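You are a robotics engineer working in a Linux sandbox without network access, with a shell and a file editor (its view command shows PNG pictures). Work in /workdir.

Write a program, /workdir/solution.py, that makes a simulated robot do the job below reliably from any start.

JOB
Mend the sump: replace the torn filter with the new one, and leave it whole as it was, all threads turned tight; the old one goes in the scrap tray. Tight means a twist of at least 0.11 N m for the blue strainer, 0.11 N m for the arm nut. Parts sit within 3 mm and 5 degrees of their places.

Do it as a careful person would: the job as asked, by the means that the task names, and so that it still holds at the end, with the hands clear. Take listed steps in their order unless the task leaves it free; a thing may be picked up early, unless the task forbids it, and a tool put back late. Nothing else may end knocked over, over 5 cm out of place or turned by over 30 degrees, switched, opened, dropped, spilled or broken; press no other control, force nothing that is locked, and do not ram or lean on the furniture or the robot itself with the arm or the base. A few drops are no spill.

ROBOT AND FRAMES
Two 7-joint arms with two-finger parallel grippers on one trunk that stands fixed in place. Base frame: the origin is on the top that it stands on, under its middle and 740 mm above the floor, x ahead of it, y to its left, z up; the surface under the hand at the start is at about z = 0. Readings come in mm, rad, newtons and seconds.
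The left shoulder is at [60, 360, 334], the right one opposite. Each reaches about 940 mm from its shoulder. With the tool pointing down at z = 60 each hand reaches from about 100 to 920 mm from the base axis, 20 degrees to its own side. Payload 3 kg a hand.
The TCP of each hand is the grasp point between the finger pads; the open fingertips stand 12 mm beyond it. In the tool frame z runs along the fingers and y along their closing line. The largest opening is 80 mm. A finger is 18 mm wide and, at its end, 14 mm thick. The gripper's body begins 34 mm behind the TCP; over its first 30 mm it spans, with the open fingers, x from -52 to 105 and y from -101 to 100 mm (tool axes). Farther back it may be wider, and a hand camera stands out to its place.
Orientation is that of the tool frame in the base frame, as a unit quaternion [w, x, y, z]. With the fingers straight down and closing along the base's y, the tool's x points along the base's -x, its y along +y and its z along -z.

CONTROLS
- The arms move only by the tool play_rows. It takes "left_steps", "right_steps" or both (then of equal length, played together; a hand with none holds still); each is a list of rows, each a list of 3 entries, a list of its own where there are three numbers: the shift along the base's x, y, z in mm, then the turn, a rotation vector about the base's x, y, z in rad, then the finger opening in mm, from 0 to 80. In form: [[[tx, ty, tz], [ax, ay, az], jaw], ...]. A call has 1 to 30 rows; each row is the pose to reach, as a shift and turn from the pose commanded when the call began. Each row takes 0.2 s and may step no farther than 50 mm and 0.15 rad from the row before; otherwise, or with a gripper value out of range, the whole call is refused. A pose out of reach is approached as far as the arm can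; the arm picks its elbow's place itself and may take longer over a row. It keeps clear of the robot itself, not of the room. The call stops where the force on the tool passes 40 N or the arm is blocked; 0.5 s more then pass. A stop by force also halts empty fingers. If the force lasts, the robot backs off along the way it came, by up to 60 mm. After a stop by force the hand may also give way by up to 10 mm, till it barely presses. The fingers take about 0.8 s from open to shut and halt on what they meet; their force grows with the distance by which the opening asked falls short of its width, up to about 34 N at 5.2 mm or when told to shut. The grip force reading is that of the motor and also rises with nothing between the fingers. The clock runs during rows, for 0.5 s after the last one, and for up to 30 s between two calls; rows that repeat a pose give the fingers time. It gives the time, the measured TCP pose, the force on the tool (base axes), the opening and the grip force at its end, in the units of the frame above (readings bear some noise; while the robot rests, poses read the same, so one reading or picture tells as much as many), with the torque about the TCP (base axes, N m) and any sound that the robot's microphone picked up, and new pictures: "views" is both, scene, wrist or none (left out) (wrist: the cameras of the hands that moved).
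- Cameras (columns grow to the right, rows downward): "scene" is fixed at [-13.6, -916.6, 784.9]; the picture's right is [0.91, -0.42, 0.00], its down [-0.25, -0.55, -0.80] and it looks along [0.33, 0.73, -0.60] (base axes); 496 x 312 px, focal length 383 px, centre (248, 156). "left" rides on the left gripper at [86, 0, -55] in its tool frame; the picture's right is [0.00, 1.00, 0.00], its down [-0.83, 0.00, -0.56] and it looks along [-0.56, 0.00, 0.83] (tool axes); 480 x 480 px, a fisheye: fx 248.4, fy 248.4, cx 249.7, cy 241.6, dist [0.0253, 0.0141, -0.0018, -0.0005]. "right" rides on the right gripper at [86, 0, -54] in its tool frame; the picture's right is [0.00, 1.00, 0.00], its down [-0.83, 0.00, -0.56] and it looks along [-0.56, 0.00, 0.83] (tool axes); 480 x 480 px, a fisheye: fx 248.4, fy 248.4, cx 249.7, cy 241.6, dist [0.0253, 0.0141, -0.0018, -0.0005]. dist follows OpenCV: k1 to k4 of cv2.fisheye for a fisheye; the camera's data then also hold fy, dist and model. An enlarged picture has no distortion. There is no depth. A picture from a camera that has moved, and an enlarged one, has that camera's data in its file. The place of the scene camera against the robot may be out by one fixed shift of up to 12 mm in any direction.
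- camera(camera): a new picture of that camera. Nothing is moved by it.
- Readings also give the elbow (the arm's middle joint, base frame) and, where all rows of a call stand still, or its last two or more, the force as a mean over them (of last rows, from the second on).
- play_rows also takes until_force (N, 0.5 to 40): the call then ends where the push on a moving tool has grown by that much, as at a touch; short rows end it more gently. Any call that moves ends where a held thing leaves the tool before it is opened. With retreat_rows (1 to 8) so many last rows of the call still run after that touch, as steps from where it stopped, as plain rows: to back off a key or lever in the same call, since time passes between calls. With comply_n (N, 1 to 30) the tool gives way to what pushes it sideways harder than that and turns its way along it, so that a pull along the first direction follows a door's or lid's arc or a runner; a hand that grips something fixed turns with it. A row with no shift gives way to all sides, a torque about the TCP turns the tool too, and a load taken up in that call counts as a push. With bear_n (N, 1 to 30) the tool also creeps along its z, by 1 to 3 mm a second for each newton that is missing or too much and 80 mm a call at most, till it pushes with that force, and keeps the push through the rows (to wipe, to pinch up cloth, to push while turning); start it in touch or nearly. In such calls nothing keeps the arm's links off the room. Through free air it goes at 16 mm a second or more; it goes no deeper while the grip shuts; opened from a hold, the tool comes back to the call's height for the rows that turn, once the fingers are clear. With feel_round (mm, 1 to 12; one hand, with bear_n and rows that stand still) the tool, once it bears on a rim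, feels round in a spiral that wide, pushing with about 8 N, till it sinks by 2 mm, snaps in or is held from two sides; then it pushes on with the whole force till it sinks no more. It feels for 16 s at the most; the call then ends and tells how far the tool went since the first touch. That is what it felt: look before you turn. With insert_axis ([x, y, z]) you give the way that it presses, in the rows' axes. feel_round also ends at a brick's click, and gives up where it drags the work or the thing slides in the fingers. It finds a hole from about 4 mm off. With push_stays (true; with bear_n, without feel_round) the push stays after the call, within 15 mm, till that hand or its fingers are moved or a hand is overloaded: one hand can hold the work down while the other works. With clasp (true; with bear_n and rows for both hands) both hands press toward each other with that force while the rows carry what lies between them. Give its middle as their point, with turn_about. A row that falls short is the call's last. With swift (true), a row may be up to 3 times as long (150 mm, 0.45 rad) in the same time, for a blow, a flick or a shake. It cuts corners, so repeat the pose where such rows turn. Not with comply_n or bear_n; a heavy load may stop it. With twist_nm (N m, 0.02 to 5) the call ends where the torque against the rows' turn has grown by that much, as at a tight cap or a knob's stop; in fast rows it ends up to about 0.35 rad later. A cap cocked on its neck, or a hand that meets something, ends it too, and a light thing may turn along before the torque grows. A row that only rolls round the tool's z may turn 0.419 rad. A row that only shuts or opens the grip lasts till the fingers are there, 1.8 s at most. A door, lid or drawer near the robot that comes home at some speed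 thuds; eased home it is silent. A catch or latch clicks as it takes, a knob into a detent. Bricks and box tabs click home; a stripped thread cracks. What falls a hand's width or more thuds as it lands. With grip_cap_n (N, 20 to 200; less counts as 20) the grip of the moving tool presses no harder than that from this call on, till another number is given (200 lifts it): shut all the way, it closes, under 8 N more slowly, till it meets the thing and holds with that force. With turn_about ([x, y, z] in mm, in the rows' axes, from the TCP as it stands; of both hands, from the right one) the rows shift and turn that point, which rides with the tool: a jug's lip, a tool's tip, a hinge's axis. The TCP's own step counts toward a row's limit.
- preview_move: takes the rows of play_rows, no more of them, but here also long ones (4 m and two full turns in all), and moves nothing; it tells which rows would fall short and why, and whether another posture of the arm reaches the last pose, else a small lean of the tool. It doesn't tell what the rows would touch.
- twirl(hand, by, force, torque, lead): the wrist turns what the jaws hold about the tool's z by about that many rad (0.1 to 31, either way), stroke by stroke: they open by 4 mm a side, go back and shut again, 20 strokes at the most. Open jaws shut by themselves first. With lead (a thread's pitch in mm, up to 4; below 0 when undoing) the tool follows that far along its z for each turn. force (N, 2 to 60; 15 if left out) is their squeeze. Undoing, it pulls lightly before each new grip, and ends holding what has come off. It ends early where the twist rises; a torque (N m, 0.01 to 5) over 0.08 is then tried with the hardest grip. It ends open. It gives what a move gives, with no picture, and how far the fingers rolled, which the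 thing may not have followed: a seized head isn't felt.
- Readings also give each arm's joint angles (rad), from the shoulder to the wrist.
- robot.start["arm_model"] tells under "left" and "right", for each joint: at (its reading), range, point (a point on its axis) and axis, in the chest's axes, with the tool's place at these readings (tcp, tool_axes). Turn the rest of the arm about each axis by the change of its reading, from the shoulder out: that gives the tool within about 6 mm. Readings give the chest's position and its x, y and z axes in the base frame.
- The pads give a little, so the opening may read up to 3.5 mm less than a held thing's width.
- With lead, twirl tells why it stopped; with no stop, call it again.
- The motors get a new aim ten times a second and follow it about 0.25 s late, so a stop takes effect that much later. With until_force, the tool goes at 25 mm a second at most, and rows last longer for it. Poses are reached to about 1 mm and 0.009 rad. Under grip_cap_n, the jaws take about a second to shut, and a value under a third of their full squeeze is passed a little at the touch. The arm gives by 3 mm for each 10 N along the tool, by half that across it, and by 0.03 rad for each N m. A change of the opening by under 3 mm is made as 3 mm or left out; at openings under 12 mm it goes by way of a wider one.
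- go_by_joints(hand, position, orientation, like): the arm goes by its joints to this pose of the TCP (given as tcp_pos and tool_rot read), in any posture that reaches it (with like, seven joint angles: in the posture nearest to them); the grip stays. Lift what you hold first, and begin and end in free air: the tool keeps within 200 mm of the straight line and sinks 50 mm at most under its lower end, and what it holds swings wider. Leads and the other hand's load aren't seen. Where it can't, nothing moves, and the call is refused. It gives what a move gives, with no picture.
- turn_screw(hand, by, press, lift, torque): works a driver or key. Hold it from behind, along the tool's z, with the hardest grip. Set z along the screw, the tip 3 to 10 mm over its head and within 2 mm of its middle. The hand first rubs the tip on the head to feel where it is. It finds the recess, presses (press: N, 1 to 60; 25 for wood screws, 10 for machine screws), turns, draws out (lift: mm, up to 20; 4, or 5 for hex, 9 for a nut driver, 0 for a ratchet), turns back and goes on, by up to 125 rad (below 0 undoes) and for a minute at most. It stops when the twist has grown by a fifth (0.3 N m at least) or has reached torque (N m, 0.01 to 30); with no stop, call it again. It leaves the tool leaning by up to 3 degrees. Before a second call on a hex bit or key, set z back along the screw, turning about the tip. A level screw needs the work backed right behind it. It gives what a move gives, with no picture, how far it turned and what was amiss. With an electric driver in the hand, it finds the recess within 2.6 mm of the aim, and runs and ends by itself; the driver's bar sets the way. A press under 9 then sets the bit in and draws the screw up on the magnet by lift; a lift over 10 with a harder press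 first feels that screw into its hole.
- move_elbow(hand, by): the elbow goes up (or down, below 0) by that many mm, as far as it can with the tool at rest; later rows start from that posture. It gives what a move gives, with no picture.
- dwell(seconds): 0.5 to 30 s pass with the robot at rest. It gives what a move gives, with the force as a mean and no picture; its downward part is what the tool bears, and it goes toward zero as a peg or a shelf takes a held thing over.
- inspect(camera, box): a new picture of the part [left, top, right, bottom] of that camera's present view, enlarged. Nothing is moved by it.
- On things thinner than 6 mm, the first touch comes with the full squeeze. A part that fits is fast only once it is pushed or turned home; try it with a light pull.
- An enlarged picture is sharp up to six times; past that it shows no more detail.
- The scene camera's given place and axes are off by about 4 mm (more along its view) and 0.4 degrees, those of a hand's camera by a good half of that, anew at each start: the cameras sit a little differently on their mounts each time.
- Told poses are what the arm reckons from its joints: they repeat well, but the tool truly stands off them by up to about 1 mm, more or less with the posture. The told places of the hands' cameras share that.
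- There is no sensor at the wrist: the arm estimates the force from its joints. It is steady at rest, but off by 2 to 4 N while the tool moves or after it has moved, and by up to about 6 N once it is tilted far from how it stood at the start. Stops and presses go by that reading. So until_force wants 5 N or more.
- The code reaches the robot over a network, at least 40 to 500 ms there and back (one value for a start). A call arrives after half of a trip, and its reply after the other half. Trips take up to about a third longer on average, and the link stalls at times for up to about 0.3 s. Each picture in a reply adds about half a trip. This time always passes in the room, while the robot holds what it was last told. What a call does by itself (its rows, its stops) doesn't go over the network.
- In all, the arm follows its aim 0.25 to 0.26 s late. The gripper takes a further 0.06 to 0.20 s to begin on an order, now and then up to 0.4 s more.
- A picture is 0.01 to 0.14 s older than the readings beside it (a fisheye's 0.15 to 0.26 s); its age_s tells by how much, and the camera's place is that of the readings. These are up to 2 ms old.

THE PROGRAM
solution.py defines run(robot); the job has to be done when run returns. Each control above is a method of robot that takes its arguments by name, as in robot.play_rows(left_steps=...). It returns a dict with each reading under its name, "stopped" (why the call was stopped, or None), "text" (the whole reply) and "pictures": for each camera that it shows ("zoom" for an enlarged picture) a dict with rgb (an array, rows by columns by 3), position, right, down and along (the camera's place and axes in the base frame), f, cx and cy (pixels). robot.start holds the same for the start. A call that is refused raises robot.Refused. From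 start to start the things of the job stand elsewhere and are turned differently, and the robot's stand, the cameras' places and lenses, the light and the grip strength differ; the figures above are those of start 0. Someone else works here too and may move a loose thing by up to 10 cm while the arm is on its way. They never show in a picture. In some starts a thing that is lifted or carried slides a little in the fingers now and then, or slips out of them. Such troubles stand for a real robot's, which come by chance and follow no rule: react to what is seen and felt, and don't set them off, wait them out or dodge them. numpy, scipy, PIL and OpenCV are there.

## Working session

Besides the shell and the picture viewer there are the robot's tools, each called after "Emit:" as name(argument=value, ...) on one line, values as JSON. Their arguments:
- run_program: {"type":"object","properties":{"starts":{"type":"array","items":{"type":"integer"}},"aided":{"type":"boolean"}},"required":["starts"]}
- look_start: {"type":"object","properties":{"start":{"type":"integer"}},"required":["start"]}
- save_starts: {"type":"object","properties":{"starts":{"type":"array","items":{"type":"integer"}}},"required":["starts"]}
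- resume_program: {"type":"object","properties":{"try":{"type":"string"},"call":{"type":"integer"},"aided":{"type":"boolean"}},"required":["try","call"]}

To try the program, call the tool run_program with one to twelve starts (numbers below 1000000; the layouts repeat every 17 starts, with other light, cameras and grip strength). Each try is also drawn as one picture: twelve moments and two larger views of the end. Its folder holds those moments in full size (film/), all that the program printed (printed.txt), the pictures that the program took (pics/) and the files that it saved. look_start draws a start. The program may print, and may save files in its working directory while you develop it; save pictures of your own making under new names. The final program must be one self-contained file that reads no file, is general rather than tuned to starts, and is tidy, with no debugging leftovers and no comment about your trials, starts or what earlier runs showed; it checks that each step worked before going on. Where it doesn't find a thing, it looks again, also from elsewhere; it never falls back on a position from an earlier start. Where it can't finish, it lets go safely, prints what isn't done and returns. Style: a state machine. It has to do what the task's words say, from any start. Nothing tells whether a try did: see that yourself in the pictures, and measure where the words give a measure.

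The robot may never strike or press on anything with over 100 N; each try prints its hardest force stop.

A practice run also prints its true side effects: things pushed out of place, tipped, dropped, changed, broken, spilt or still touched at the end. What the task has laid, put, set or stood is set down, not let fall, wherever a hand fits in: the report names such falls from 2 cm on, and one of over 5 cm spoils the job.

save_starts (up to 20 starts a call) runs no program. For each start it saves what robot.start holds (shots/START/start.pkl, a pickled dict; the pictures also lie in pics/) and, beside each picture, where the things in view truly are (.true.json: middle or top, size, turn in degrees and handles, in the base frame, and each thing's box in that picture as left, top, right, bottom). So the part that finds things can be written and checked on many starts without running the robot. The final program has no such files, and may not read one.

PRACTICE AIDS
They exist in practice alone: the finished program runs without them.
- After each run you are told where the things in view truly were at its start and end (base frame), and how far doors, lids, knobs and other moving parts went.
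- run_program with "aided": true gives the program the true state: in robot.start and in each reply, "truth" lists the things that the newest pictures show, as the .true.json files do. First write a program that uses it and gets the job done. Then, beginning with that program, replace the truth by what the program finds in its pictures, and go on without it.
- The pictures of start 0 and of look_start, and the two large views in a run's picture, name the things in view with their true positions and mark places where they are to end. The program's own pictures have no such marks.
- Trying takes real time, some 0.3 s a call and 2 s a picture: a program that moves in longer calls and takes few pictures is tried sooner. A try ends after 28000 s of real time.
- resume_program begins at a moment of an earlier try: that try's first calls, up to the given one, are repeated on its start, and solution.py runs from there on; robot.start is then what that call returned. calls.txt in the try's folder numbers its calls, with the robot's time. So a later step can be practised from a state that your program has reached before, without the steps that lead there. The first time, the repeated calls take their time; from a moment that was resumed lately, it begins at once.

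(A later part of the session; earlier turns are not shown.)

View /workdir/runs/015_start0/film.png

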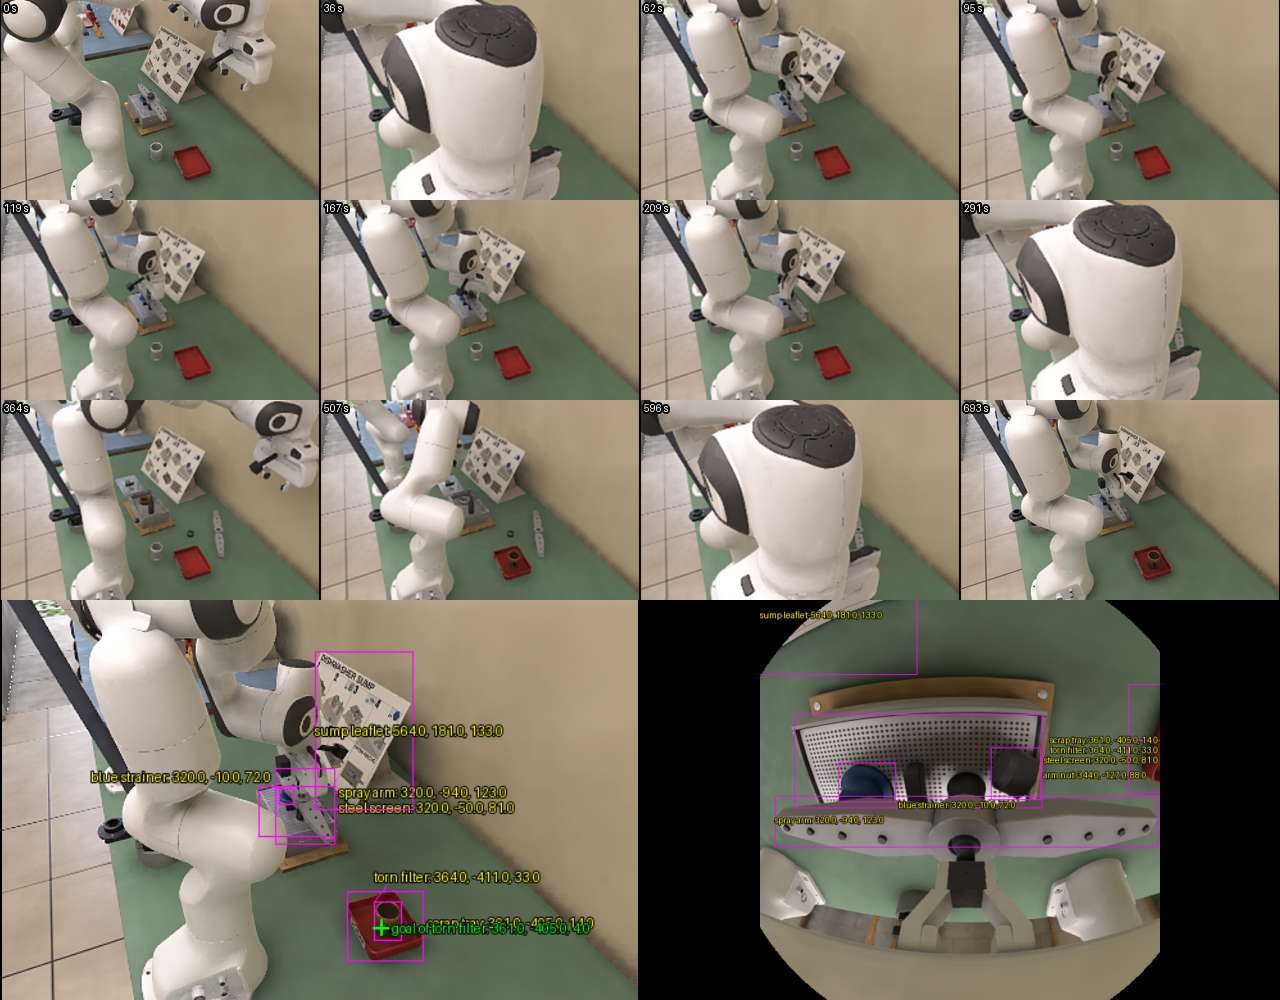

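```bash
cd /workdir; cat > lg.sh <<'EOF'
#!/bin/bash
# lg.sh run from to [width]
awk -v a=$2 -v b=$3 '{n=substr($0,2,index($0,"]")-2); split(n,p," "); if ($0 ~ /^\[/) cur=p[1]+0; if (cur>=a && cur<=b) print}' /workdir/runs/$1*/log.txt | sed -e "s/the commanded pose now lies on the row's line, as far along as the tool got//; s/the force on the tool changed by as much as was asked/FORCE/; s/stopped in row/row/; s/ (left hand)//; s/ (right hand)//; s/'until_force'/uf/; s/, /,/g; s/   */ /g" | cut -c1-${4:-190}
EOF
chmod +x lg.sh; ./lg.sh 015 0 45; ./lg.sh 015 135 226
```

```text
[ 0 0.0] STATE SURVEY
[ 0 0.0] study [.,[sump:(318.0 -50.5 0.0 y0.2 l0.0),scrap tray:(363.1 -411.1 -0.0 y84.2 l0.0),filter:(250.2 -311.3 0.0 y-6.0 l0.0)]] -> None 0.8s
[ 0 0.0] study [.,[sump:(318.0 -50.5 0.0 y0.2 l0.0),scrap tray:(363.1 -411.1 -0.0 y84.2 l0.0),filter:(250.2 -311.3 0.0 y-6.0 l0.0)]] -> None 0.0s
[ 1 4.8] follow l 17 (423.1 570.0 449.6 y30.0 l0.1) F [0.9,-0.4,0.1] Tz -0.06 o 80.0 J [-0.0,-0.5,-0.4,2.2,-0.2,1.4,0.2] 
[ 2 6.4] follow r 5 (420.1 -360.4 380.0 y0.1 l0.0) F [0.1,-1.3,-2.9] Tz 0.11 o 80.0 J [-0.1,-0.6,0.1,2.5,0.1,1.2,-0.1] 
[ 3 6.4] look survey
[ 3 6.4] study [.,[sump:(318.0 -50.5 0.0 y0.2 l0.0),scrap tray:(363.1 -411.1 -0.0 y84.2 l0.0),filter:(250.2 -311.3 0.0 y-6.0 l0.0)]] -> None 0.0s
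[ 4 9.3] follow r 11 (317.8 -50.5 229.6 y5.0 l0.1) F [-1.0,0.2,-0.3] Tz 0.02 o 80.0 J [0.2,-0.4,0.7,2.7,0.3,0.8,0.5] 
[ 5 9.3] look calibrate
[ 6 12.0] follow r 10 (317.8 -50.6 229.4 y65.2 l0.2) F [-0.1,-1.0,-2.6] Tz -0.03 o 80.0 J [0.4,-0.3,0.5,2.7,0.2,0.8,-0.4] 
[ 7 12.0] look calibrate
[ 8 14.7] follow r 10 (317.8 -50.4 230.0 y125.4 l0.0) F [-1.2,1.4,0.1] Tz 0.03 o 80.0 J [0.5,-0.3,0.4,2.7,0.2,0.8,-1.4] 
[ 9 14.7] look calibrate
[ 10 17.3] follow r 10 (318.1 -50.3 229.8 y-174.8 l0.1) F [-1.9,0.7,-0.4] Tz -0.09 o 80.0 J [0.7,-0.3,0.2,2.7,0.1,0.8,-2.4] 
[ 11 17.3] look calibrate
[ 11 17.3] fit_sump [[.,.,.,.],(318.0 -50.5 0.0 y0.2 l0.0),(0.0 0.0 0.0 y-0.0 l0.0)] -> [(319.7 -50.5 0.0 y0.0 l0.0),0.85,(1.0 -2.6 2.1 y0.0 l0.5)] 0.3s
[ 11 17.3] study [.,[sump:(319.7 -50.5 0.0 y0.0 l0.0),scrap tray:(363.1 -411.1 -0.0 y84.2 l0.0),filter:(250.2 -311.3 0.0 y-6.0 l0.0)]] -> None 0.0s
[ 11 17.3] study [.,[sump:(319.7 -50.5 0.0 y0.0 l0.0),scrap tray:(363.1 -411.1 -0.0 y84.2 l0.0),filter:(250.2 -311.3 0.0 y-6.0 l0.0)]] -> None 0.0s
[ 11 17.3] study [.,[sump:(319.7 -50.5 0.0 y0.0 l0.0),scrap tray:(363.1 -411.1 -0.0 y84.2 l0.0),filter:(250.2 -311.3 0.0 y-6.0 l0.0)]] -> None 0.0s
[ 11 17.3] study [.,[sump:(319.7 -50.5 0.0 y0.0 l0.0),scrap tray:(363.1 -411.1 -0.0 y84.2 l0.0),filter:(250.2 -311.3 0.0 y-6.0 l0.0)]] -> None 0.0s
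[ 12 22.4] follow r 20 (424.4 -553.6 352.9 y31.6 l0.2) F [0.0,2.9,-0.8] Tz 0.09 o 80.0 J [-0.3,-0.4,-0.2,2.5,-0.1,1.1,-1.0] 
[ 13 26.3] follow r 17 (59.9 -780.2 449.9 y-90.0 l0.2) F [-1.7,-0.7,0.5] Tz -0.07 o 80.0 J [-1.1,-0.5,-0.4,2.2,-0.2,1.4,0.2] 
[ 14 30.3] follow l 17 (336.7 30.1 379.7 y-90.0 l0.3) F [1.0,1.7,0.5] Tz 0.0 o 80.0 J [0.8,-0.4,0.1,2.4,0.0,1.2,-0.7] 
[ 15 30.3] look survey
[ 15 30.3] study [.,[sump:(319.7 -50.5 0.0 y0.0 l0.0),scrap tray:(363.1 -411.1 -0.0 y84.2 l0.0),filter:(250.2 -311.3 0.0 y-6.0 l0.0)]] -> None 0.0s
[ 16 33.4] follow l 12 (320.1 -50.3 230.2 y-12.6 l0.3) F [-0.4,1.4,0.8] Tz -0.06 o 80.0 J [0.7,-0.0,0.3,2.4,0.0,0.8,0.8] 
[ 17 33.4] look calibrate
[ 18 36.1] follow l 10 (319.2 -50.7 230.4 y-72.7 l0.1) F [2.0,2.4,-0.7] Tz 0.07 o 80.0 J [0.7,-0.0,0.3,2.4,0.0,0.8,-0.3] 
[ 19 36.1] look calibrate
[ 20 38.7] follow l 10 (320.1 -50.5 230.3 y-132.6 l0.1) F [0.7,0.1,-0.6] Tz 0.0 o 80.0 J [0.7,-0.0,0.3,2.4,0.0,0.8,-1.3] 
[ 21 38.7] look calibrate
[ 22 41.4] follow l 10 (319.6 -50.8 230.1 y167.3 l0.1) F [4.5,1.7,0.5] Tz -0.08 o 80.0 J [0.7,-0.0,0.3,2.4,0.0,0.8,-2.4] 
[ 23 41.4] look calibrate
[ 23 41.4] fit_sump [[.,.,.,.],(319.7 -50.5 0.0 y0.0 l0.0),(0.0 0.0 0.0 y-0.0 l0.0)] -> [(320.1 -50.2 0.0 y0.0 l0.0),0.89,(-0.6 -1.7 1.9 y0.2 l0.3)] 0.3s
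[ 23 41.4] study [.,[sump:(320.1 -50.2 0.0 y0.0 l0.0),scrap tray:(363.1 -411.1 -0.0 y84.2 l0.0),filter:(250.2 -311.3 0.0 y-6.0 l0.0)]] -> None 0.0s
[ 23 41.4] study [.,[sump:(320.1 -50.2 0.0 y0.0 l0.0),scrap tray:(363.1 -411.1 -0.0 y84.2 l0.0),filter:(250.2 -311.3 0.0 y-6.0 l0.0)]] -> None 0.0s
[ 23 41.4] study [.,[sump:(320.1 -50.2 0.0 y0.0 l0.0),scrap tray:(363.1 -411.1 -0.0 y84.2 l0.0),filter:(250.2 -311.3 0.0 y-6.0 l0.0)]] -> None 0.0s
[ 23 41.4] study [.,[sump:(320.1 -50.2 0.0 y0.0 l0.0),scrap tray:(363.1 -411.1 -0.0 y84.2 l0.0),filter:(250.2 -311.3 0.0 y-6.0 l0.0)]] -> None 0.0s
[ 23 41.4] spot [filter:(250.2 -311.3 0.0 y-6.0 l0.0),[<left None inf>,<right None inf>],[320.1 -50.2 0. ]] -> (500.0 -160.0 0.0 y-0.0 l0.0) 0.0s
[ 23 41.4] STATE NUT_OFF
[ 23 41.4] plan [arm nut:(320.1 -95.2 135.0 y0.0 l0.0),None,False] -> [<right (320.1 -95.2 149.5 y90.5 l0.0) 0.00>,None] 0.0s
[ 24 46.2] follow l 19 (388.4 360.3 375.1 y-45.4 l0.1) F [-1.3,-1.9,-1.5] Tz -0.04 o 80.0 J [-0.0,-0.7,0.0,2.6,0.0,1.2,-0.8] 
[ 25 49.0] follow l 11 (423.4 570.2 449.5 y30.0 l0.2) F [-0.4,-2.4,0.5] Tz -0.07 o 80.0 J [-0.5,-0.4,-0.1,2.2,-0.0,1.4,0.0] 
[ 26 53.9] follow r 21 (413.9 -223.2 231.8 y58.0 l0.2) F [-1.7,-0.8,-0.6] Tz -0.09 o 51.0 J [0.1,-0.4,0.3,2.7,0.1,0.8,-0.7] 
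[ 27 55.9] follow r 7 (319.4 -95.4 149.9 y90.6 l0.4) F [-2.0,-0.2,-1.1] Tz 0.2 o 51.0 J [0.4,-0.2,0.4,2.8,0.2,0.5,-0.9] 
[ 28 56.9] follow r 2 (319.5 -95.5 149.9 y90.6 l0.4) F [-2.06,-0.16,-1.15] Tz 0.2 o 51.0 J [0.4,-0.2,0.4,2.8,0.2,0.5,-0.9] 
[ 29 57.6] feel r 1 {uf: 7.0} (319.5 -95.5 149.9 y90.6 l0.4) F [-2.08,-0.15,-1.15] Tz 0.2 o 51.0 J [0.4,-0.2,0.4,2.8,0.2,0.5,-0.9] 
[ 30 59.0] shut r 2 (319.4 -95.5 149.9 y90.6 l0.4) F [-2.55,-0.04,-1.14] Tz 0.2 o 31.3 J [0.4,-0.2,0.4,2.8,0.2,0.5,-0.9] 
[ 31 60.5] twist r 5 (320.3 -94.6 150.4 y-179.5 l0.1) F [-0.2,1.1,1.4] Tz 0.22 o 31.3 J [0.6,-0.2,0.2,2.8,0.1,0.5,-2.4] 
[ 32 61.9] feel r 5 {uf: 9} (320.3 -94.6 150.4 y-179.4 l0.2) F [-0.4,-1.2,-1.3] Tz 0.18 o 31.3 J [0.6,-0.2,0.2,2.8,0.1,0.5,-2.4] ["row 4: FORCE; "]
[ 33 62.9] follow r 2 (320.3 -94.6 150.5 y-179.4 l0.3) F [0.5,2.0,-1.0] Tz 0.25 o 31.3 J [0.6,-0.2,0.2,2.8,0.1,0.5,-2.4] 
[ 34 63.9] open r 1 (319.9 -95.6 149.4 y-179.4 l0.4) F [-0.52,0.09,-0.53] Tz 0.07 o 43.3 J [0.6,-0.2,0.2,2.8,0.1,0.5,-2.4] 
[ 35 65.8] twist r 7 (319.8 -95.8 149.3 y40.2 l0.3) F [-1.5,-0.5,0.1] Tz 0.07 o 43.3 J [0.3,-0.2,0.5,2.8,0.2,0.5,-0.0] 
[ 36 66.8] twist r 2 (319.7 -95.4 150.1 y0.1 l0.2) F [-0.5,-1.0,-1.4] Tz 0.06 o 43.3 J [0.2,-0.2,0.6,2.8,0.2,0.5,0.6] 
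[ 37 67.8] follow r 2 (319.6 -95.4 150.0 y0.5 l0.2) F [-0.7,-0.4,-1.5] Tz 0.07 o 43.3 J [0.2,-0.2,0.6,2.8,0.2,0.5,0.6] 
[ 38 69.1] shut r 2 (320.0 -94.7 150.2 y0.6 l0.1) F [-1.26,2.63,-1.51] Tz -0.05 o 31.3 J [0.2,-0.2,0.6,2.8,0.2,0.5,0.6] 
[ 39 71.1] twist r 7 (319.0 -94.5 151.0 y140.5 l0.2) F [-3.7,4.9,0.3] Tz -0.03 o 31.3 J [0.6,-0.2,0.3,2.8,0.1,0.5,-1.7] 
[ 40 72.0] twist r 2 (318.8 -94.8 151.2 y-179.3 l0.3) F [-4.1,2.6,2.5] Tz -0.06 o 31.3 J [0.6,-0.2,0.2,2.8,0.1,0.5,-2.4] 
[ 41 73.5] feel r 5 {uf: 9} (318.8 -94.7 151.2 y-179.4 l0.2) F [-1.4,-0.7,-0.3] Tz -0.07 o 31.3 J [0.6,-0.2,0.2,2.8,0.1,0.5,-2.4] ["row 4: FORCE; "]
[ 42 74.4] follow r 2 (318.9 -94.8 151.2 y-179.4 l0.3) F [-5.6,0.1,3.0] Tz -0.08 o 31.3 J [0.6,-0.2,0.2,2.8,0.1,0.5,-2.4] 
[ 43 75.8] open r 1 (318.8 -94.8 151.1 y-179.4 l0.2) F [-1.76,-0.8,-0.21] Tz -0.08 o 43.3 J [0.6,-0.2,0.2,2.8,0.1,0.5,-2.4] 
[ 44 77.8] twist r 7 (319.7 -95.7 149.9 y40.4 l0.2) F [-1.6,-0.6,-0.3] Tz 0.11 o 43.3 J [0.4,-0.2,0.5,2.8,0.2,0.5,-0.0] 
[ 45 78.7] twist r 2 (319.8 -95.8 149.7 y0.5 l0.3) F [0.6,-1.4,-0.9] Tz -0.06 o 43.3 J [0.3,-0.2,0.6,2.8,0.2,0.5,0.6] 
[135 195.2] shut r 2 (319.9 -94.7 159.7 y0.6 l0.3) F [-1.2,0.81,-1.97] Tz 0.13 o 31.3 J [0.4,-0.2,0.5,2.8,0.2,0.5,0.7] 
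[136 197.2] twist r 7 (319.2 -94.3 160.7 y140.8 l0.1) F [-4.8,1.2,2.6] Tz 0.07 o 31.3 J [0.7,-0.2,0.1,2.8,0.0,0.5,-1.7] 
[137 198.2] twist r 2 (319.1 -94.5 161.0 y-179.1 l0.2) F [-3.9,2.2,4.5] Tz -0.09 o 31.3 J [0.8,-0.2,0.0,2.8,0.0,0.5,-2.4] 
[138 199.6] feel r 5 {uf: 9} (319.1 -94.5 161.0 y-178.9 l0.2) F [0.2,1.8,0.9] Tz -0.1 o 31.3 J [0.8,-0.2,0.0,2.8,0.0,0.5,-2.4] ["row 4: FORCE; "]
[139 200.6] follow r 2 (319.1 -94.5 161.0 y-179.3 l0.2) F [-6.0,2.4,3.0] Tz -0.16 o 31.3 J [0.8,-0.2,0.0,2.8,0.0,0.5,-2.4] 
[140 202.1] open r 1 (319.1 -94.6 160.9 y-179.4 l0.2) F [-2.02,1.25,-0.38] Tz -0.18 o 43.3 J [0.8,-0.2,0.0,2.8,0.0,0.5,-2.4] 
[141 204.1] twist r 7 (319.8 -95.4 159.5 y40.4 l0.2) F [-1.0,-0.1,-1.2] Tz -0.1 o 43.3 J [0.5,-0.2,0.4,2.8,0.1,0.5,-0.0] 
[142 205.1] twist r 2 (319.7 -95.3 160.0 y0.5 l0.3) F [-1.0,1.3,-1.4] Tz 0.03 o 43.3 J [0.4,-0.2,0.5,2.8,0.2,0.5,0.7] 
[143 206.0] follow r 2 (319.6 -95.2 161.1 y0.8 l0.3) F [-2.6,1.0,-2.4] Tz 0.01 o 43.3 J [0.4,-0.2,0.5,2.8,0.2,0.5,0.7] 
[144 207.2] shut r 2 (319.7 -94.8 160.9 y0.9 l0.3) F [-1.7,2.61,-2.55] Tz 0.16 o 31.2 J [0.4,-0.2,0.5,2.8,0.2,0.5,0.7] 
[145 209.1] twist r 7 (319.2 -94.8 161.4 y140.8 l0.2) F [-2.0,0.1,2.8] Tz -0.06 o 31.2 J [0.7,-0.2,0.1,2.8,0.0,0.5,-1.7] 
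[146 210.1] twist r 2 (319.3 -94.9 161.4 y-179.2 l0.3) F [-5.3,0.4,2.1] Tz 0.01 o 31.2 J [0.8,-0.2,0.0,2.8,0.0,0.5,-2.4] 
[147 211.7] feel r 5 {uf: 9} (319.1 -95.2 167.7 y-179.5 l0.3) F [-1.3,-1.1,-1.8] Tz 0.01 o 31.2 J [0.8,-0.2,0.0,2.8,0.0,0.5,-2.4] 
[147 211.7] unscrew [right] -> None 0.4s
[148 213.4] feel r 6 {uf: 20} (319.3 -95.2 189.0 y-179.5 l0.3) F [-2.2,0.2,-2.7] Tz 0.07 o 31.2 J [0.8,-0.3,0.0,2.8,0.0,0.6,-2.4] 
[148 213.4] fetch [arm nut:None] -> right 0.5s
[148 213.4] spot [arm nut:None,[<right None inf>],[319.7 -95.5 189. ],[[ 500. -160. 0.]]] -> (440.0 -260.0 0.0 y-0.0 l0.0) 0.1s
[149 218.5] follow r 22 (439.8 -259.9 87.2 y60.1 l0.0) F [-1.0,-1.0,-1.4] Tz 0.11 o 31.2 J [0.3,0.1,0.0,2.7,-0.0,0.3,-0.8] 
[150 218.5] look check_grip arm nut believed (439.8 -259.9 72.7 y60.1 l0.0) true [440.0,-261.0,83.0] -123.0 0 [73.0,94.0]
[150 218.5] check_grip [right] -> . 0.0s
[151 223.5] feel r 22 {uf: 7.0} (439.8 -259.7 14.4 y59.6 l0.0) F [-2.8,-0.2,-0.5] Tz 0.2 o 31.2 J [0.3,0.4,0.0,2.7,-0.0,0.1,-0.8] ["row 22: FORCE; "]
[152 224.4] open r 1 (439.7 -259.8 14.1 y59.6 l0.0) F [-3.16,-0.31,-0.73] Tz 0.19 o 45.2 J [0.3,0.4,0.0,2.7,-0.0,0.1,-0.8] 
[153 226.4] feel r 7 {uf: 10} (439.8 -259.9 44.1 y59.6 l0.0) F [-1.4,1.2,-1.8] Tz 0.03 o 45.2 J [0.3,0.3,0.0,2.7,-0.0,0.2,-0.8] 
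[153 226.4] set_down [right,(440.0 -260.0 0.0 y-0.0 l0.0)] -> None 0.1s
[153 226.4] STATE ARM_OFF
[153 226.4] plan [spray arm:(320.1 -95.2 112.0 y0.0 l0.0),None,False] -> [<right (320.1 -95.2 127.0 y90.0 l0.0) 0.00>,None] 0.0s
[154 229.4] follow r 12 (319.3 -95.0 128.9 y90.2 l0.1) F [-1.0,-1.8,-1.9] Tz 0.24 o 60.2 J [0.5,-0.1,0.3,2.8,0.1,0.4,-0.8] 
[155 230.4] follow r 2 (319.4 -95.2 128.8 y90.1 l0.1) F [-1.03,-1.71,-1.88] Tz 0.23 o 60.2 J [0.5,-0.1,0.3,2.8,0.1,0.4,-0.8] 
[156 231.3] follow r 2 (320.4 -95.3 128.8 y90.1 l0.1) F [-1.5,-0.8,-1.2] Tz 0.16 o 60.2 J [0.5,-0.1,0.3,2.8,0.1,0.4,-0.8] 
[157 232.3] follow r 2 (319.4 -95.2 128.9 y90.1 l0.1) F [-2.6,-2.2,-1.5] Tz 0.06 o 60.2 J [0.5,-0.1,0.3,2.8,0.1,0.4,-0.8] 
[158 233.2] follow r 2 (319.8 -96.4 129.0 y90.1 l0.1) F [-0.9,-1.8,-1.6] Tz 0.06 o 60.2 J [0.5,-0.1,0.3,2.8,0.1,0.4,-0.8] 
[159 234.0] feel r 1 {uf: 7.0} (320.0 -96.5 126.6 y90.1 l0.1) F [-0.8,-0.3,-1.4] Tz 0.23 o 60.2 J [0.5,-0.1,0.3,2.8,0.1,0.4,-0.8] 
[160 235.3] shut r 2 (320.1 -96.5 126.6 y90.1 l0.1) F [-1.02,-0.13,-1.54] Tz 0.21 o 39.8 J [0.5,-0.1,0.3,2.8,0.1,0.4,-0.8] 
[161 237.9] feel r 10 {uf: 20} (319.7 -96.0 171.2 y90.1 l0.1) F [-0.3,0.0,-4.0] Tz -0.18 o 39.8 J [0.6,-0.2,0.3,2.8,0.1,0.6,-0.9] 
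[161 237.9] fetch [spray arm:None] -> right 0.1s
[161 237.9] spot [spray arm:None,[<right None inf>],[319.7 -95.5 171. ],[[ 500. -160. 0.]]] -> (560.0 -300.0 0.0 y-30.0 l0.0) 0.3s
[162 241.8] follow r 15 (560.2 -300.8 87.9 y59.8 l0.1) F [0.6,-0.4,-2.0] Tz 0.15 o 39.8 J [0.2,0.3,-0.1,2.4,0.0,0.4,-1.0] 
[163 241.8] look check_grip spray arm believed (560.2 -300.8 72.9 y-30.2 l0.1) true [561.0,-300.0,84.0] -120.0 0 [73.0,95.0]
[163 241.8] check_grip [right] -> . 0.0s
[164 246.9] feel r 22 {uf: 7.0} (560.6 -301.0 14.8 y60.0 l0.1) F [-0.3,0.5,-2.3] Tz 0.23 o 39.8 J [0.2,0.5,-0.0,2.3,0.1,0.3,-1.0] ["row 22: FORCE; "]
[165 247.9] open r 1 (559.9 -300.6 14.5 y60.0 l0.1) F [-1.12,0.18,-1.41] Tz 0.13 o 53.9 J [0.2,0.5,-0.0,2.3,0.1,0.3,-1.0] 
[166 249.8] feel r 7 {uf: 10} (559.7 -300.2 44.7 y60.0 l0.1) F [-2.1,-0.7,-1.9] Tz -0.09 o 53.9 J [0.2,0.4,-0.0,2.4,0.0,0.3,-1.0] 
[166 249.8] set_down [right,(560.0 -300.0 0.0 y-30.0 l0.0)] -> None 0.1s
[166 249.8] STATE STRAINER_OUT
[166 249.8] plan [blue strainer:(320.1 -10.2 47.0 y0.0 l0.0),None,False] -> [<left (320.1 -10.2 92.0 y-135.0 l0.0) 0.02>,None] 0.0s
[167 254.8] follow r 22 (60.0 -780.8 449.9 y-89.8 l0.3) F [-0.3,-0.6,-1.9] Tz 0.18 o 53.9 J [-0.9,-0.5,-0.5,2.2,-0.3,1.4,0.2] 
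[168 259.6] follow l 20 (326.4 30.4 278.7 y-123.4 l0.3) F [-0.1,2.7,-0.9] Tz 0.03 o 53.0 J [0.6,-0.3,0.3,2.5,0.1,0.9,-1.4] 
[169 261.8] follow l 8 (319.2 -10.8 118.3 y-134.9 l0.1) F [1.9,0.8,-0.3] Tz 0.09 o 53.0 J [0.6,0.1,0.3,2.6,-0.1,0.4,-1.3] 
[170 262.7] follow l 2 (319.3 -10.6 114.4 y-134.9 l0.1) F [0.4,1.0,0.8] Tz -0.04 o 53.0 J [0.6,0.2,0.3,2.6,-0.1,0.4,-1.3] 
[171 263.7] follow l 2 (320.6 -10.1 114.6 y-134.9 l0.1) F [0.8,0.7,0.1] Tz -0.09 o 53.0 J [0.6,0.2,0.3,2.6,-0.1,0.4,-1.3] 
[172 264.6] follow l 2 (319.7 -9.7 114.5 y-134.9 l0.1) F [1.6,0.7,0.2] Tz -0.08 o 53.0 J [0.6,0.2,0.3,2.6,-0.1,0.4,-1.3] 
[173 265.6] follow l 2 (320.0 -10.6 114.5 y-134.9 l0.1) F [1.8,0.1,0.7] Tz -0.1 o 53.0 J [0.6,0.2,0.3,2.6,-0.1,0.4,-1.3] 
[174 267.6] feel l 7 {uf: 7.0} (320.3 -10.6 91.3 y-134.9 l0.1) F [-0.1,-0.1,0.2] Tz 0.0 o 53.0 J [0.6,0.2,0.3,2.5,-0.2,0.4,-1.3] 
[175 268.9] shut l 2 (319.7 -9.9 91.2 y-134.9 l0.1) F [-1.27,1.08,-0.15] Tz 0.02 o 32.5 J [0.6,0.2,0.3,2.6,-0.2,0.4,-1.3] 
[176 270.5] twist l 5 (319.9 -9.9 91.9 y-44.9 l0.2) F [-3.7,2.5,-0.3] Tz -0.02 o 32.5 J [0.9,0.2,0.1,2.6,-0.0,0.4,0.2] 
[177 271.9] feel l 5 {uf: 9} (319.9 -9.9 91.9 y-45.1 l0.2) F [-1.3,1.3,-0.9] Tz -0.02 o 32.5 J [0.9,0.2,0.1,2.6,-0.0,0.4,0.2] ["row 4: FORCE; "]
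[178 272.9] follow l 2 (319.9 -9.9 91.9 y-45.2 l0.2) F [-0.3,0.1,-0.8] Tz -0.02 o 32.5 J [0.9,0.2,0.1,2.6,-0.0,0.4,0.2] 
[179 273.8] open l 1 (320.7 -10.0 92.1 y-45.2 l0.4) F [-0.26,0.21,-0.85] Tz 0.02 o 44.5 J [0.9,0.2,0.1,2.6,-0.1,0.4,0.2] 
[180 275.4] twist l 5 (319.7 -10.6 91.6 y-135.3 l0.1) F [-0.1,1.5,1.3] Tz 0.01 o 44.5 J [0.6,0.2,0.3,2.6,-0.2,0.4,-1.2] 
[181 276.4] follow l 2 (319.7 -10.4 93.2 y-134.8 l0.1) F [0.5,1.3,0.3] Tz -0.09 o 44.5 J [0.6,0.2,0.4,2.6,-0.2,0.4,-1.2] 
[182 277.3] follow l 2 (319.7 -10.5 93.2 y-134.8 l0.1) F [0.5,1.3,0.2] Tz -0.08 o 44.5 J [0.6,0.2,0.4,2.6,-0.2,0.4,-1.2] 
[183 278.3] follow l 2 (320.4 -9.7 93.2 y-134.8 l0.1) F [0.3,-0.4,-0.1] Tz 0.0 o 44.5 J [0.6,0.2,0.3,2.6,-0.2,0.4,-1.2] 
[184 279.2] follow l 2 (320.3 -9.8 93.2 y-134.8 l0.1) F [0.3,-0.3,-0.2] Tz 0.0 o 44.5 J [0.6,0.2,0.3,2.6,-0.2,0.4,-1.2] 
[185 280.6] shut l 2 (319.5 -10.0 92.9 y-135.0 l0.0) F [-2.11,0.96,-0.01] Tz 0.0 o 32.5 J [0.6,0.2,0.4,2.6,-0.2,0.4,-1.2] 
[186 282.2] twist l 5 (320.0 -10.2 93.8 y-44.8 l0.1) F [-0.5,4.3,4.1] Tz 0.04 o 32.5 J [0.8,0.2,0.1,2.6,-0.1,0.4,0.2] 
[187 283.6] feel l 5 {uf: 9} (320.0 -10.2 93.8 y-45.1 l0.1) F [0.2,2.7,1.2] Tz 0.01 o 32.5 J [0.8,0.2,0.1,2.6,-0.1,0.4,0.2] ["row 4: FORCE; "]
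[188 284.6] follow l 2 (320.0 -10.2 93.8 y-45.1 l0.1) F [-0.3,3.5,4.0] Tz 0.02 o 32.5 J [0.8,0.2,0.1,2.6,-0.1,0.4,0.2] 
[189 285.5] open l 1 (320.2 -10.4 92.7 y-45.1 l0.1) F [0.19,3.23,2.54] Tz 0.07 o 44.5 J [0.8,0.2,0.1,2.6,-0.1,0.4,0.2] 
[190 287.2] twist l 5 (320.5 -10.2 93.1 y-135.3 l0.3) F [1.2,1.0,0.0] Tz 0.0 o 44.5 J [0.5,0.2,0.4,2.6,-0.2,0.4,-1.2] 
[191 288.1] follow l 2 (320.6 -10.3 94.0 y-135.0 l0.3) F [1.4,1.2,-0.4] Tz -0.05 o 44.5 J [0.5,0.2,0.4,2.6,-0.2,0.4,-1.2] 
[192 289.1] follow l 2 (320.6 -10.4 94.0 y-135.0 l0.3) F [1.4,1.1,-0.4] Tz -0.05 o 44.5 J [0.5,0.2,0.4,2.6,-0.2,0.4,-1.2] 
[193 290.1] follow l 2 (319.6 -10.3 93.9 y-135.0 l0.3) F [1.8,1.0,-0.3] Tz -0.08 o 44.5 J [0.5,0.2,0.4,2.6,-0.2,0.4,-1.2] 
[194 291.0] follow l 2 (319.6 -10.3 93.8 y-135.0 l0.3) F [1.8,1.0,-0.3] Tz -0.09 o 44.5 J [0.5,0.2,0.4,2.6,-0.2,0.4,-1.2] 
[195 292.2] shut l 2 (319.6 -10.3 93.8 y-135.0 l0.3) F [1.87,1.1,-0.21] Tz -0.09 o 32.5 J [0.5,0.2,0.4,2.6,-0.2,0.4,-1.2] 
[196 293.7] twist l 5 (319.8 -10.0 95.0 y-44.7 l0.3) F [-0.1,1.0,4.9] Tz -0.05 o 32.5 J [0.8,0.2,0.2,2.6,-0.1,0.4,0.2] 
[197 295.2] feel l 5 {uf: 9} (319.8 -10.0 95.0 y-45.0 l0.3) F [0.0,-0.2,2.0] Tz -0.05 o 32.5 J [0.8,0.2,0.2,2.6,-0.1,0.4,0.2] ["row 4: FORCE; "]
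[198 296.1] follow l 2 (319.8 -10.0 95.0 y-45.0 l0.3) F [-0.5,0.7,4.9] Tz -0.04 o 32.5 J [0.8,0.2,0.2,2.6,-0.1,0.4,0.2] 
[199 297.5] open l 1 (319.9 -10.1 93.7 y-45.0 l0.3) F [-0.14,0.04,3.57] Tz -0.07 o 44.5 J [0.8,0.2,0.2,2.6,-0.1,0.4,0.2] 
[200 299.1] twist l 5 (319.7 -10.1 93.5 y-135.2 l0.3) F [1.5,-0.2,1.4] Tz -0.08 o 44.5 J [0.5,0.2,0.4,2.6,-0.2,0.4,-1.2] 
[201 300.0] follow l 2 (319.7 -10.1 94.5 y-134.8 l0.2) F [1.7,0.5,1.1] Tz -0.01 o 44.5 J [0.5,0.2,0.4,2.6,-0.2,0.4,-1.2] 
[202 301.7] shut l 2 (319.6 -10.1 94.5 y-134.8 l0.2) F [1.7,0.45,1.29] Tz -0.02 o 32.5 J [0.5,0.2,0.4,2.6,-0.2,0.4,-1.2] 
[203 303.2] twist l 5 (320.2 -10.0 94.6 y-44.7 l0.3) F [-1.1,-0.5,-2.1] Tz -0.12 o 32.5 J [0.7,0.2,0.2,2.6,-0.1,0.4,0.2] 
[204 304.8] feel l 5 {uf: 9} (320.2 -9.7 102.2 y-44.9 l0.2) F [-0.9,-0.2,-2.5] Tz -0.07 o 32.5 J [0.7,0.2,0.2,2.6,-0.1,0.4,0.2] 
[204 304.8] unscrew [left] -> None 0.1s
[205 308.2] feel l 14 {uf: 20} (320.3 -9.9 166.9 y-44.9 l0.2) F [0.0,-0.4,-2.6] Tz -0.15 o 32.5 J [0.7,0.0,0.2,2.6,-0.0,0.6,0.2] 
[205 308.2] fetch [blue strainer:None] -> left 0.2s
[205 308.2] spot [blue strainer:None,[<left None inf>],[320.1 -10.2 167. ],[[ 500. -160. 0.]]] -> (140.0 -120.0 0.0 y-0.0 l0.0) 0.0s
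[206 311.6] follow l 14 (139.3 -119.4 117.5 y-125.4 l0.2) F [0.5,0.9,0.6] Tz -0.01 o 32.5 J [1.0,0.2,0.4,2.4,-0.2,0.5,-0.6] 
[207 311.6] look check_grip blue strainer believed (139.4 -119.4 72.5 y-125.4 l0.2) true [140.0,-119.0,98.0] -171.0 0 [73.0,123.0]
[207 311.6] check_grip [left] -> . 0.0s
[208 316.7] feel l 22 {uf: 7.0} (140.3 -119.9 44.6 y-125.3 l0.2) F [-1.3,2.1,2.2] Tz 0.04 o 32.5 J [1.1,0.4,0.3,2.4,-0.4,0.3,-0.5] ["row 22: FORCE; "]
[209 317.6] open l 1 (140.3 -119.8 44.5 y-125.3 l0.2) F [-1.2,1.88,1.68] Tz 0.05 o 47.5 J [1.1,0.4,0.3,2.4,-0.4,0.3,-0.5] 
[210 319.6] feel l 7 {uf: 10} (139.7 -119.8 74.6 y-125.3 l0.2) F [-0.9,1.2,-0.2] Tz -0.1 o 47.5 J [1.0,0.3,0.3,2.4,-0.3,0.4,-0.6] 
[210 319.6] set_down [left,(140.0 -120.0 0.0 y-0.0 l0.0)] -> None 0.1s
[210 319.6] STATE SCREEN_OUT
[210 319.6] plan [steel screen:(320.1 -50.2 70.0 y0.0 l0.0),None,False] -> [<right (320.1 -53.2 87.5 y90.0 l0.0) 0.00>,None] 0.0s
[211 326.2] follow l 30 (432.9 555.6 447.0 y26.9 l0.3) F [1.4,-0.8,0.5] Tz -0.04 o 47.5 J [-0.1,-0.5,-0.3,2.2,-0.1,1.4,0.1] 
[212 327.2] follow l 2 (423.2 570.5 450.3 y29.8 l0.2) F [0.6,-2.2,0.1] Tz -0.02 o 47.5 J [-0.1,-0.5,-0.3,2.2,-0.1,1.4,0.1] 
[213 332.3] follow r 22 (425.0 -185.4 223.7 y59.1 l0.1) F [-3.1,-0.3,-1.9] Tz -0.12 o 70.0 J [0.3,-0.3,0.2,2.7,0.1,0.7,-0.6] 
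[214 334.6] follow r 9 (319.5 -54.2 99.6 y90.3 l0.3) F [0.3,0.7,-1.5] Tz 0.05 o 70.0 J [0.5,0.1,0.4,2.7,-0.1,0.3,-0.7] 
[215 335.6] follow r 2 (319.6 -54.2 99.8 y90.3 l0.3) F [0.2,0.73,-1.52] Tz 0.04 o 70.0 J [0.5,0.1,0.4,2.7,-0.1,0.3,-0.7] 
[216 336.6] follow r 2 (319.9 -53.1 99.7 y90.3 l0.3) F [-1.6,-0.5,-1.8] Tz -0.02 o 70.0 J [0.5,0.1,0.4,2.7,-0.1,0.3,-0.7] 
[217 337.5] follow r 2 (319.9 -53.1 99.7 y90.3 l0.3) F [-1.6,-0.5,-1.8] Tz 0.0 o 70.0 J [0.5,0.1,0.4,2.7,-0.1,0.3,-0.7] 
[218 338.5] follow r 2 (319.6 -54.3 99.7 y90.3 l0.3) F [-0.9,-2.4,-0.1] Tz 0.04 o 70.0 J [0.5,0.1,0.4,2.7,-0.1,0.3,-0.7] 
[219 340.1] feel r 5 {uf: 7.0} (319.5 -54.1 87.8 y90.3 l0.3) F [-0.7,-0.2,-0.7] Tz 0.32 o 70.0 J [0.5,0.1,0.3,2.7,-0.1,0.3,-0.6] 
[220 341.9] shut r 2 (319.4 -54.2 87.8 y90.3 l0.3) F [-1.12,-0.39,-0.01] Tz 0.06 o 49.7 J [0.5,0.1,0.3,2.7,-0.1,0.3,-0.6] 
[221 346.1] feel r 18 {uf: 20} (319.5 -54.0 168.8 y90.3 l0.3) F [-1.6,0.3,-2.6] Tz -0.04 o 49.7 J [0.5,-0.1,0.4,2.7,0.1,0.6,-0.8] 
[221 346.1] fetch [steel screen:None] -> right 0.1s
[221 346.1] spot [steel screen:None,[<right None inf>],[319.7 -53.5 169.5],[[ 500. -160. 0.]]] -> (320.0 240.0 0.0 y-0.0 l0.0) 0.3s
[222 349.8] follow r 14 (320.4 236.8 89.9 y90.3 l0.3) F [0.3,-1.2,-1.2] Tz 0.26 o 49.7 J [0.8,0.7,0.4,1.8,-0.4,0.7,-0.2] 
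[223 349.8] look check_grip steel screen believed (320.3 239.8 72.4 y0.3 l0.3) true [322.0,241.0,83.0] -90.0 0 [72.0,93.0]
[223 349.8] check_grip [right] -> . 0.0s
[224 354.8] feel r 22 {uf: 7.0} (320.7 236.1 17.9 y90.4 l0.4) F [-1.6,-0.3,-1.6] Tz 0.26 o 49.7 J [0.8,0.8,0.3,1.8,-0.4,0.6,-0.2] ["row 22: FORCE; "]
[225 355.8] open r 1 (320.9 236.1 17.8 y90.3 l0.3) F [-1.04,-1.62,-1.02] Tz 0.16 o 63.7 J [0.8,0.8,0.3,1.8,-0.4,0.6,-0.2] 
[226 357.7] feel r 7 {uf: 10} (319.8 236.1 48.2 y90.3 l0.3) F [0.3,-0.1,-2.2] Tz -0.13 o 63.7 J [0.8,0.8,0.4,1.8,-0.4,0.7,-0.2] 
[226 357.7] set_down [right,(320.0 240.0 0.0 y-0.0 l0.0)] -> None 0.1s
[226 357.7] STATE SCRAP
[226 357.7] plan [torn filter:(320.1 -10.2 12.0 y0.0 l0.0),(363.1 -411.1 4.0 y84.2 l0.0),False] -> [<left (320.1 -10.2 64.0 y-90.0 l0.0) 0.00>,<right (363.1 -411.1 56.0 y35.4 l20.0) 0.04>] 0
```

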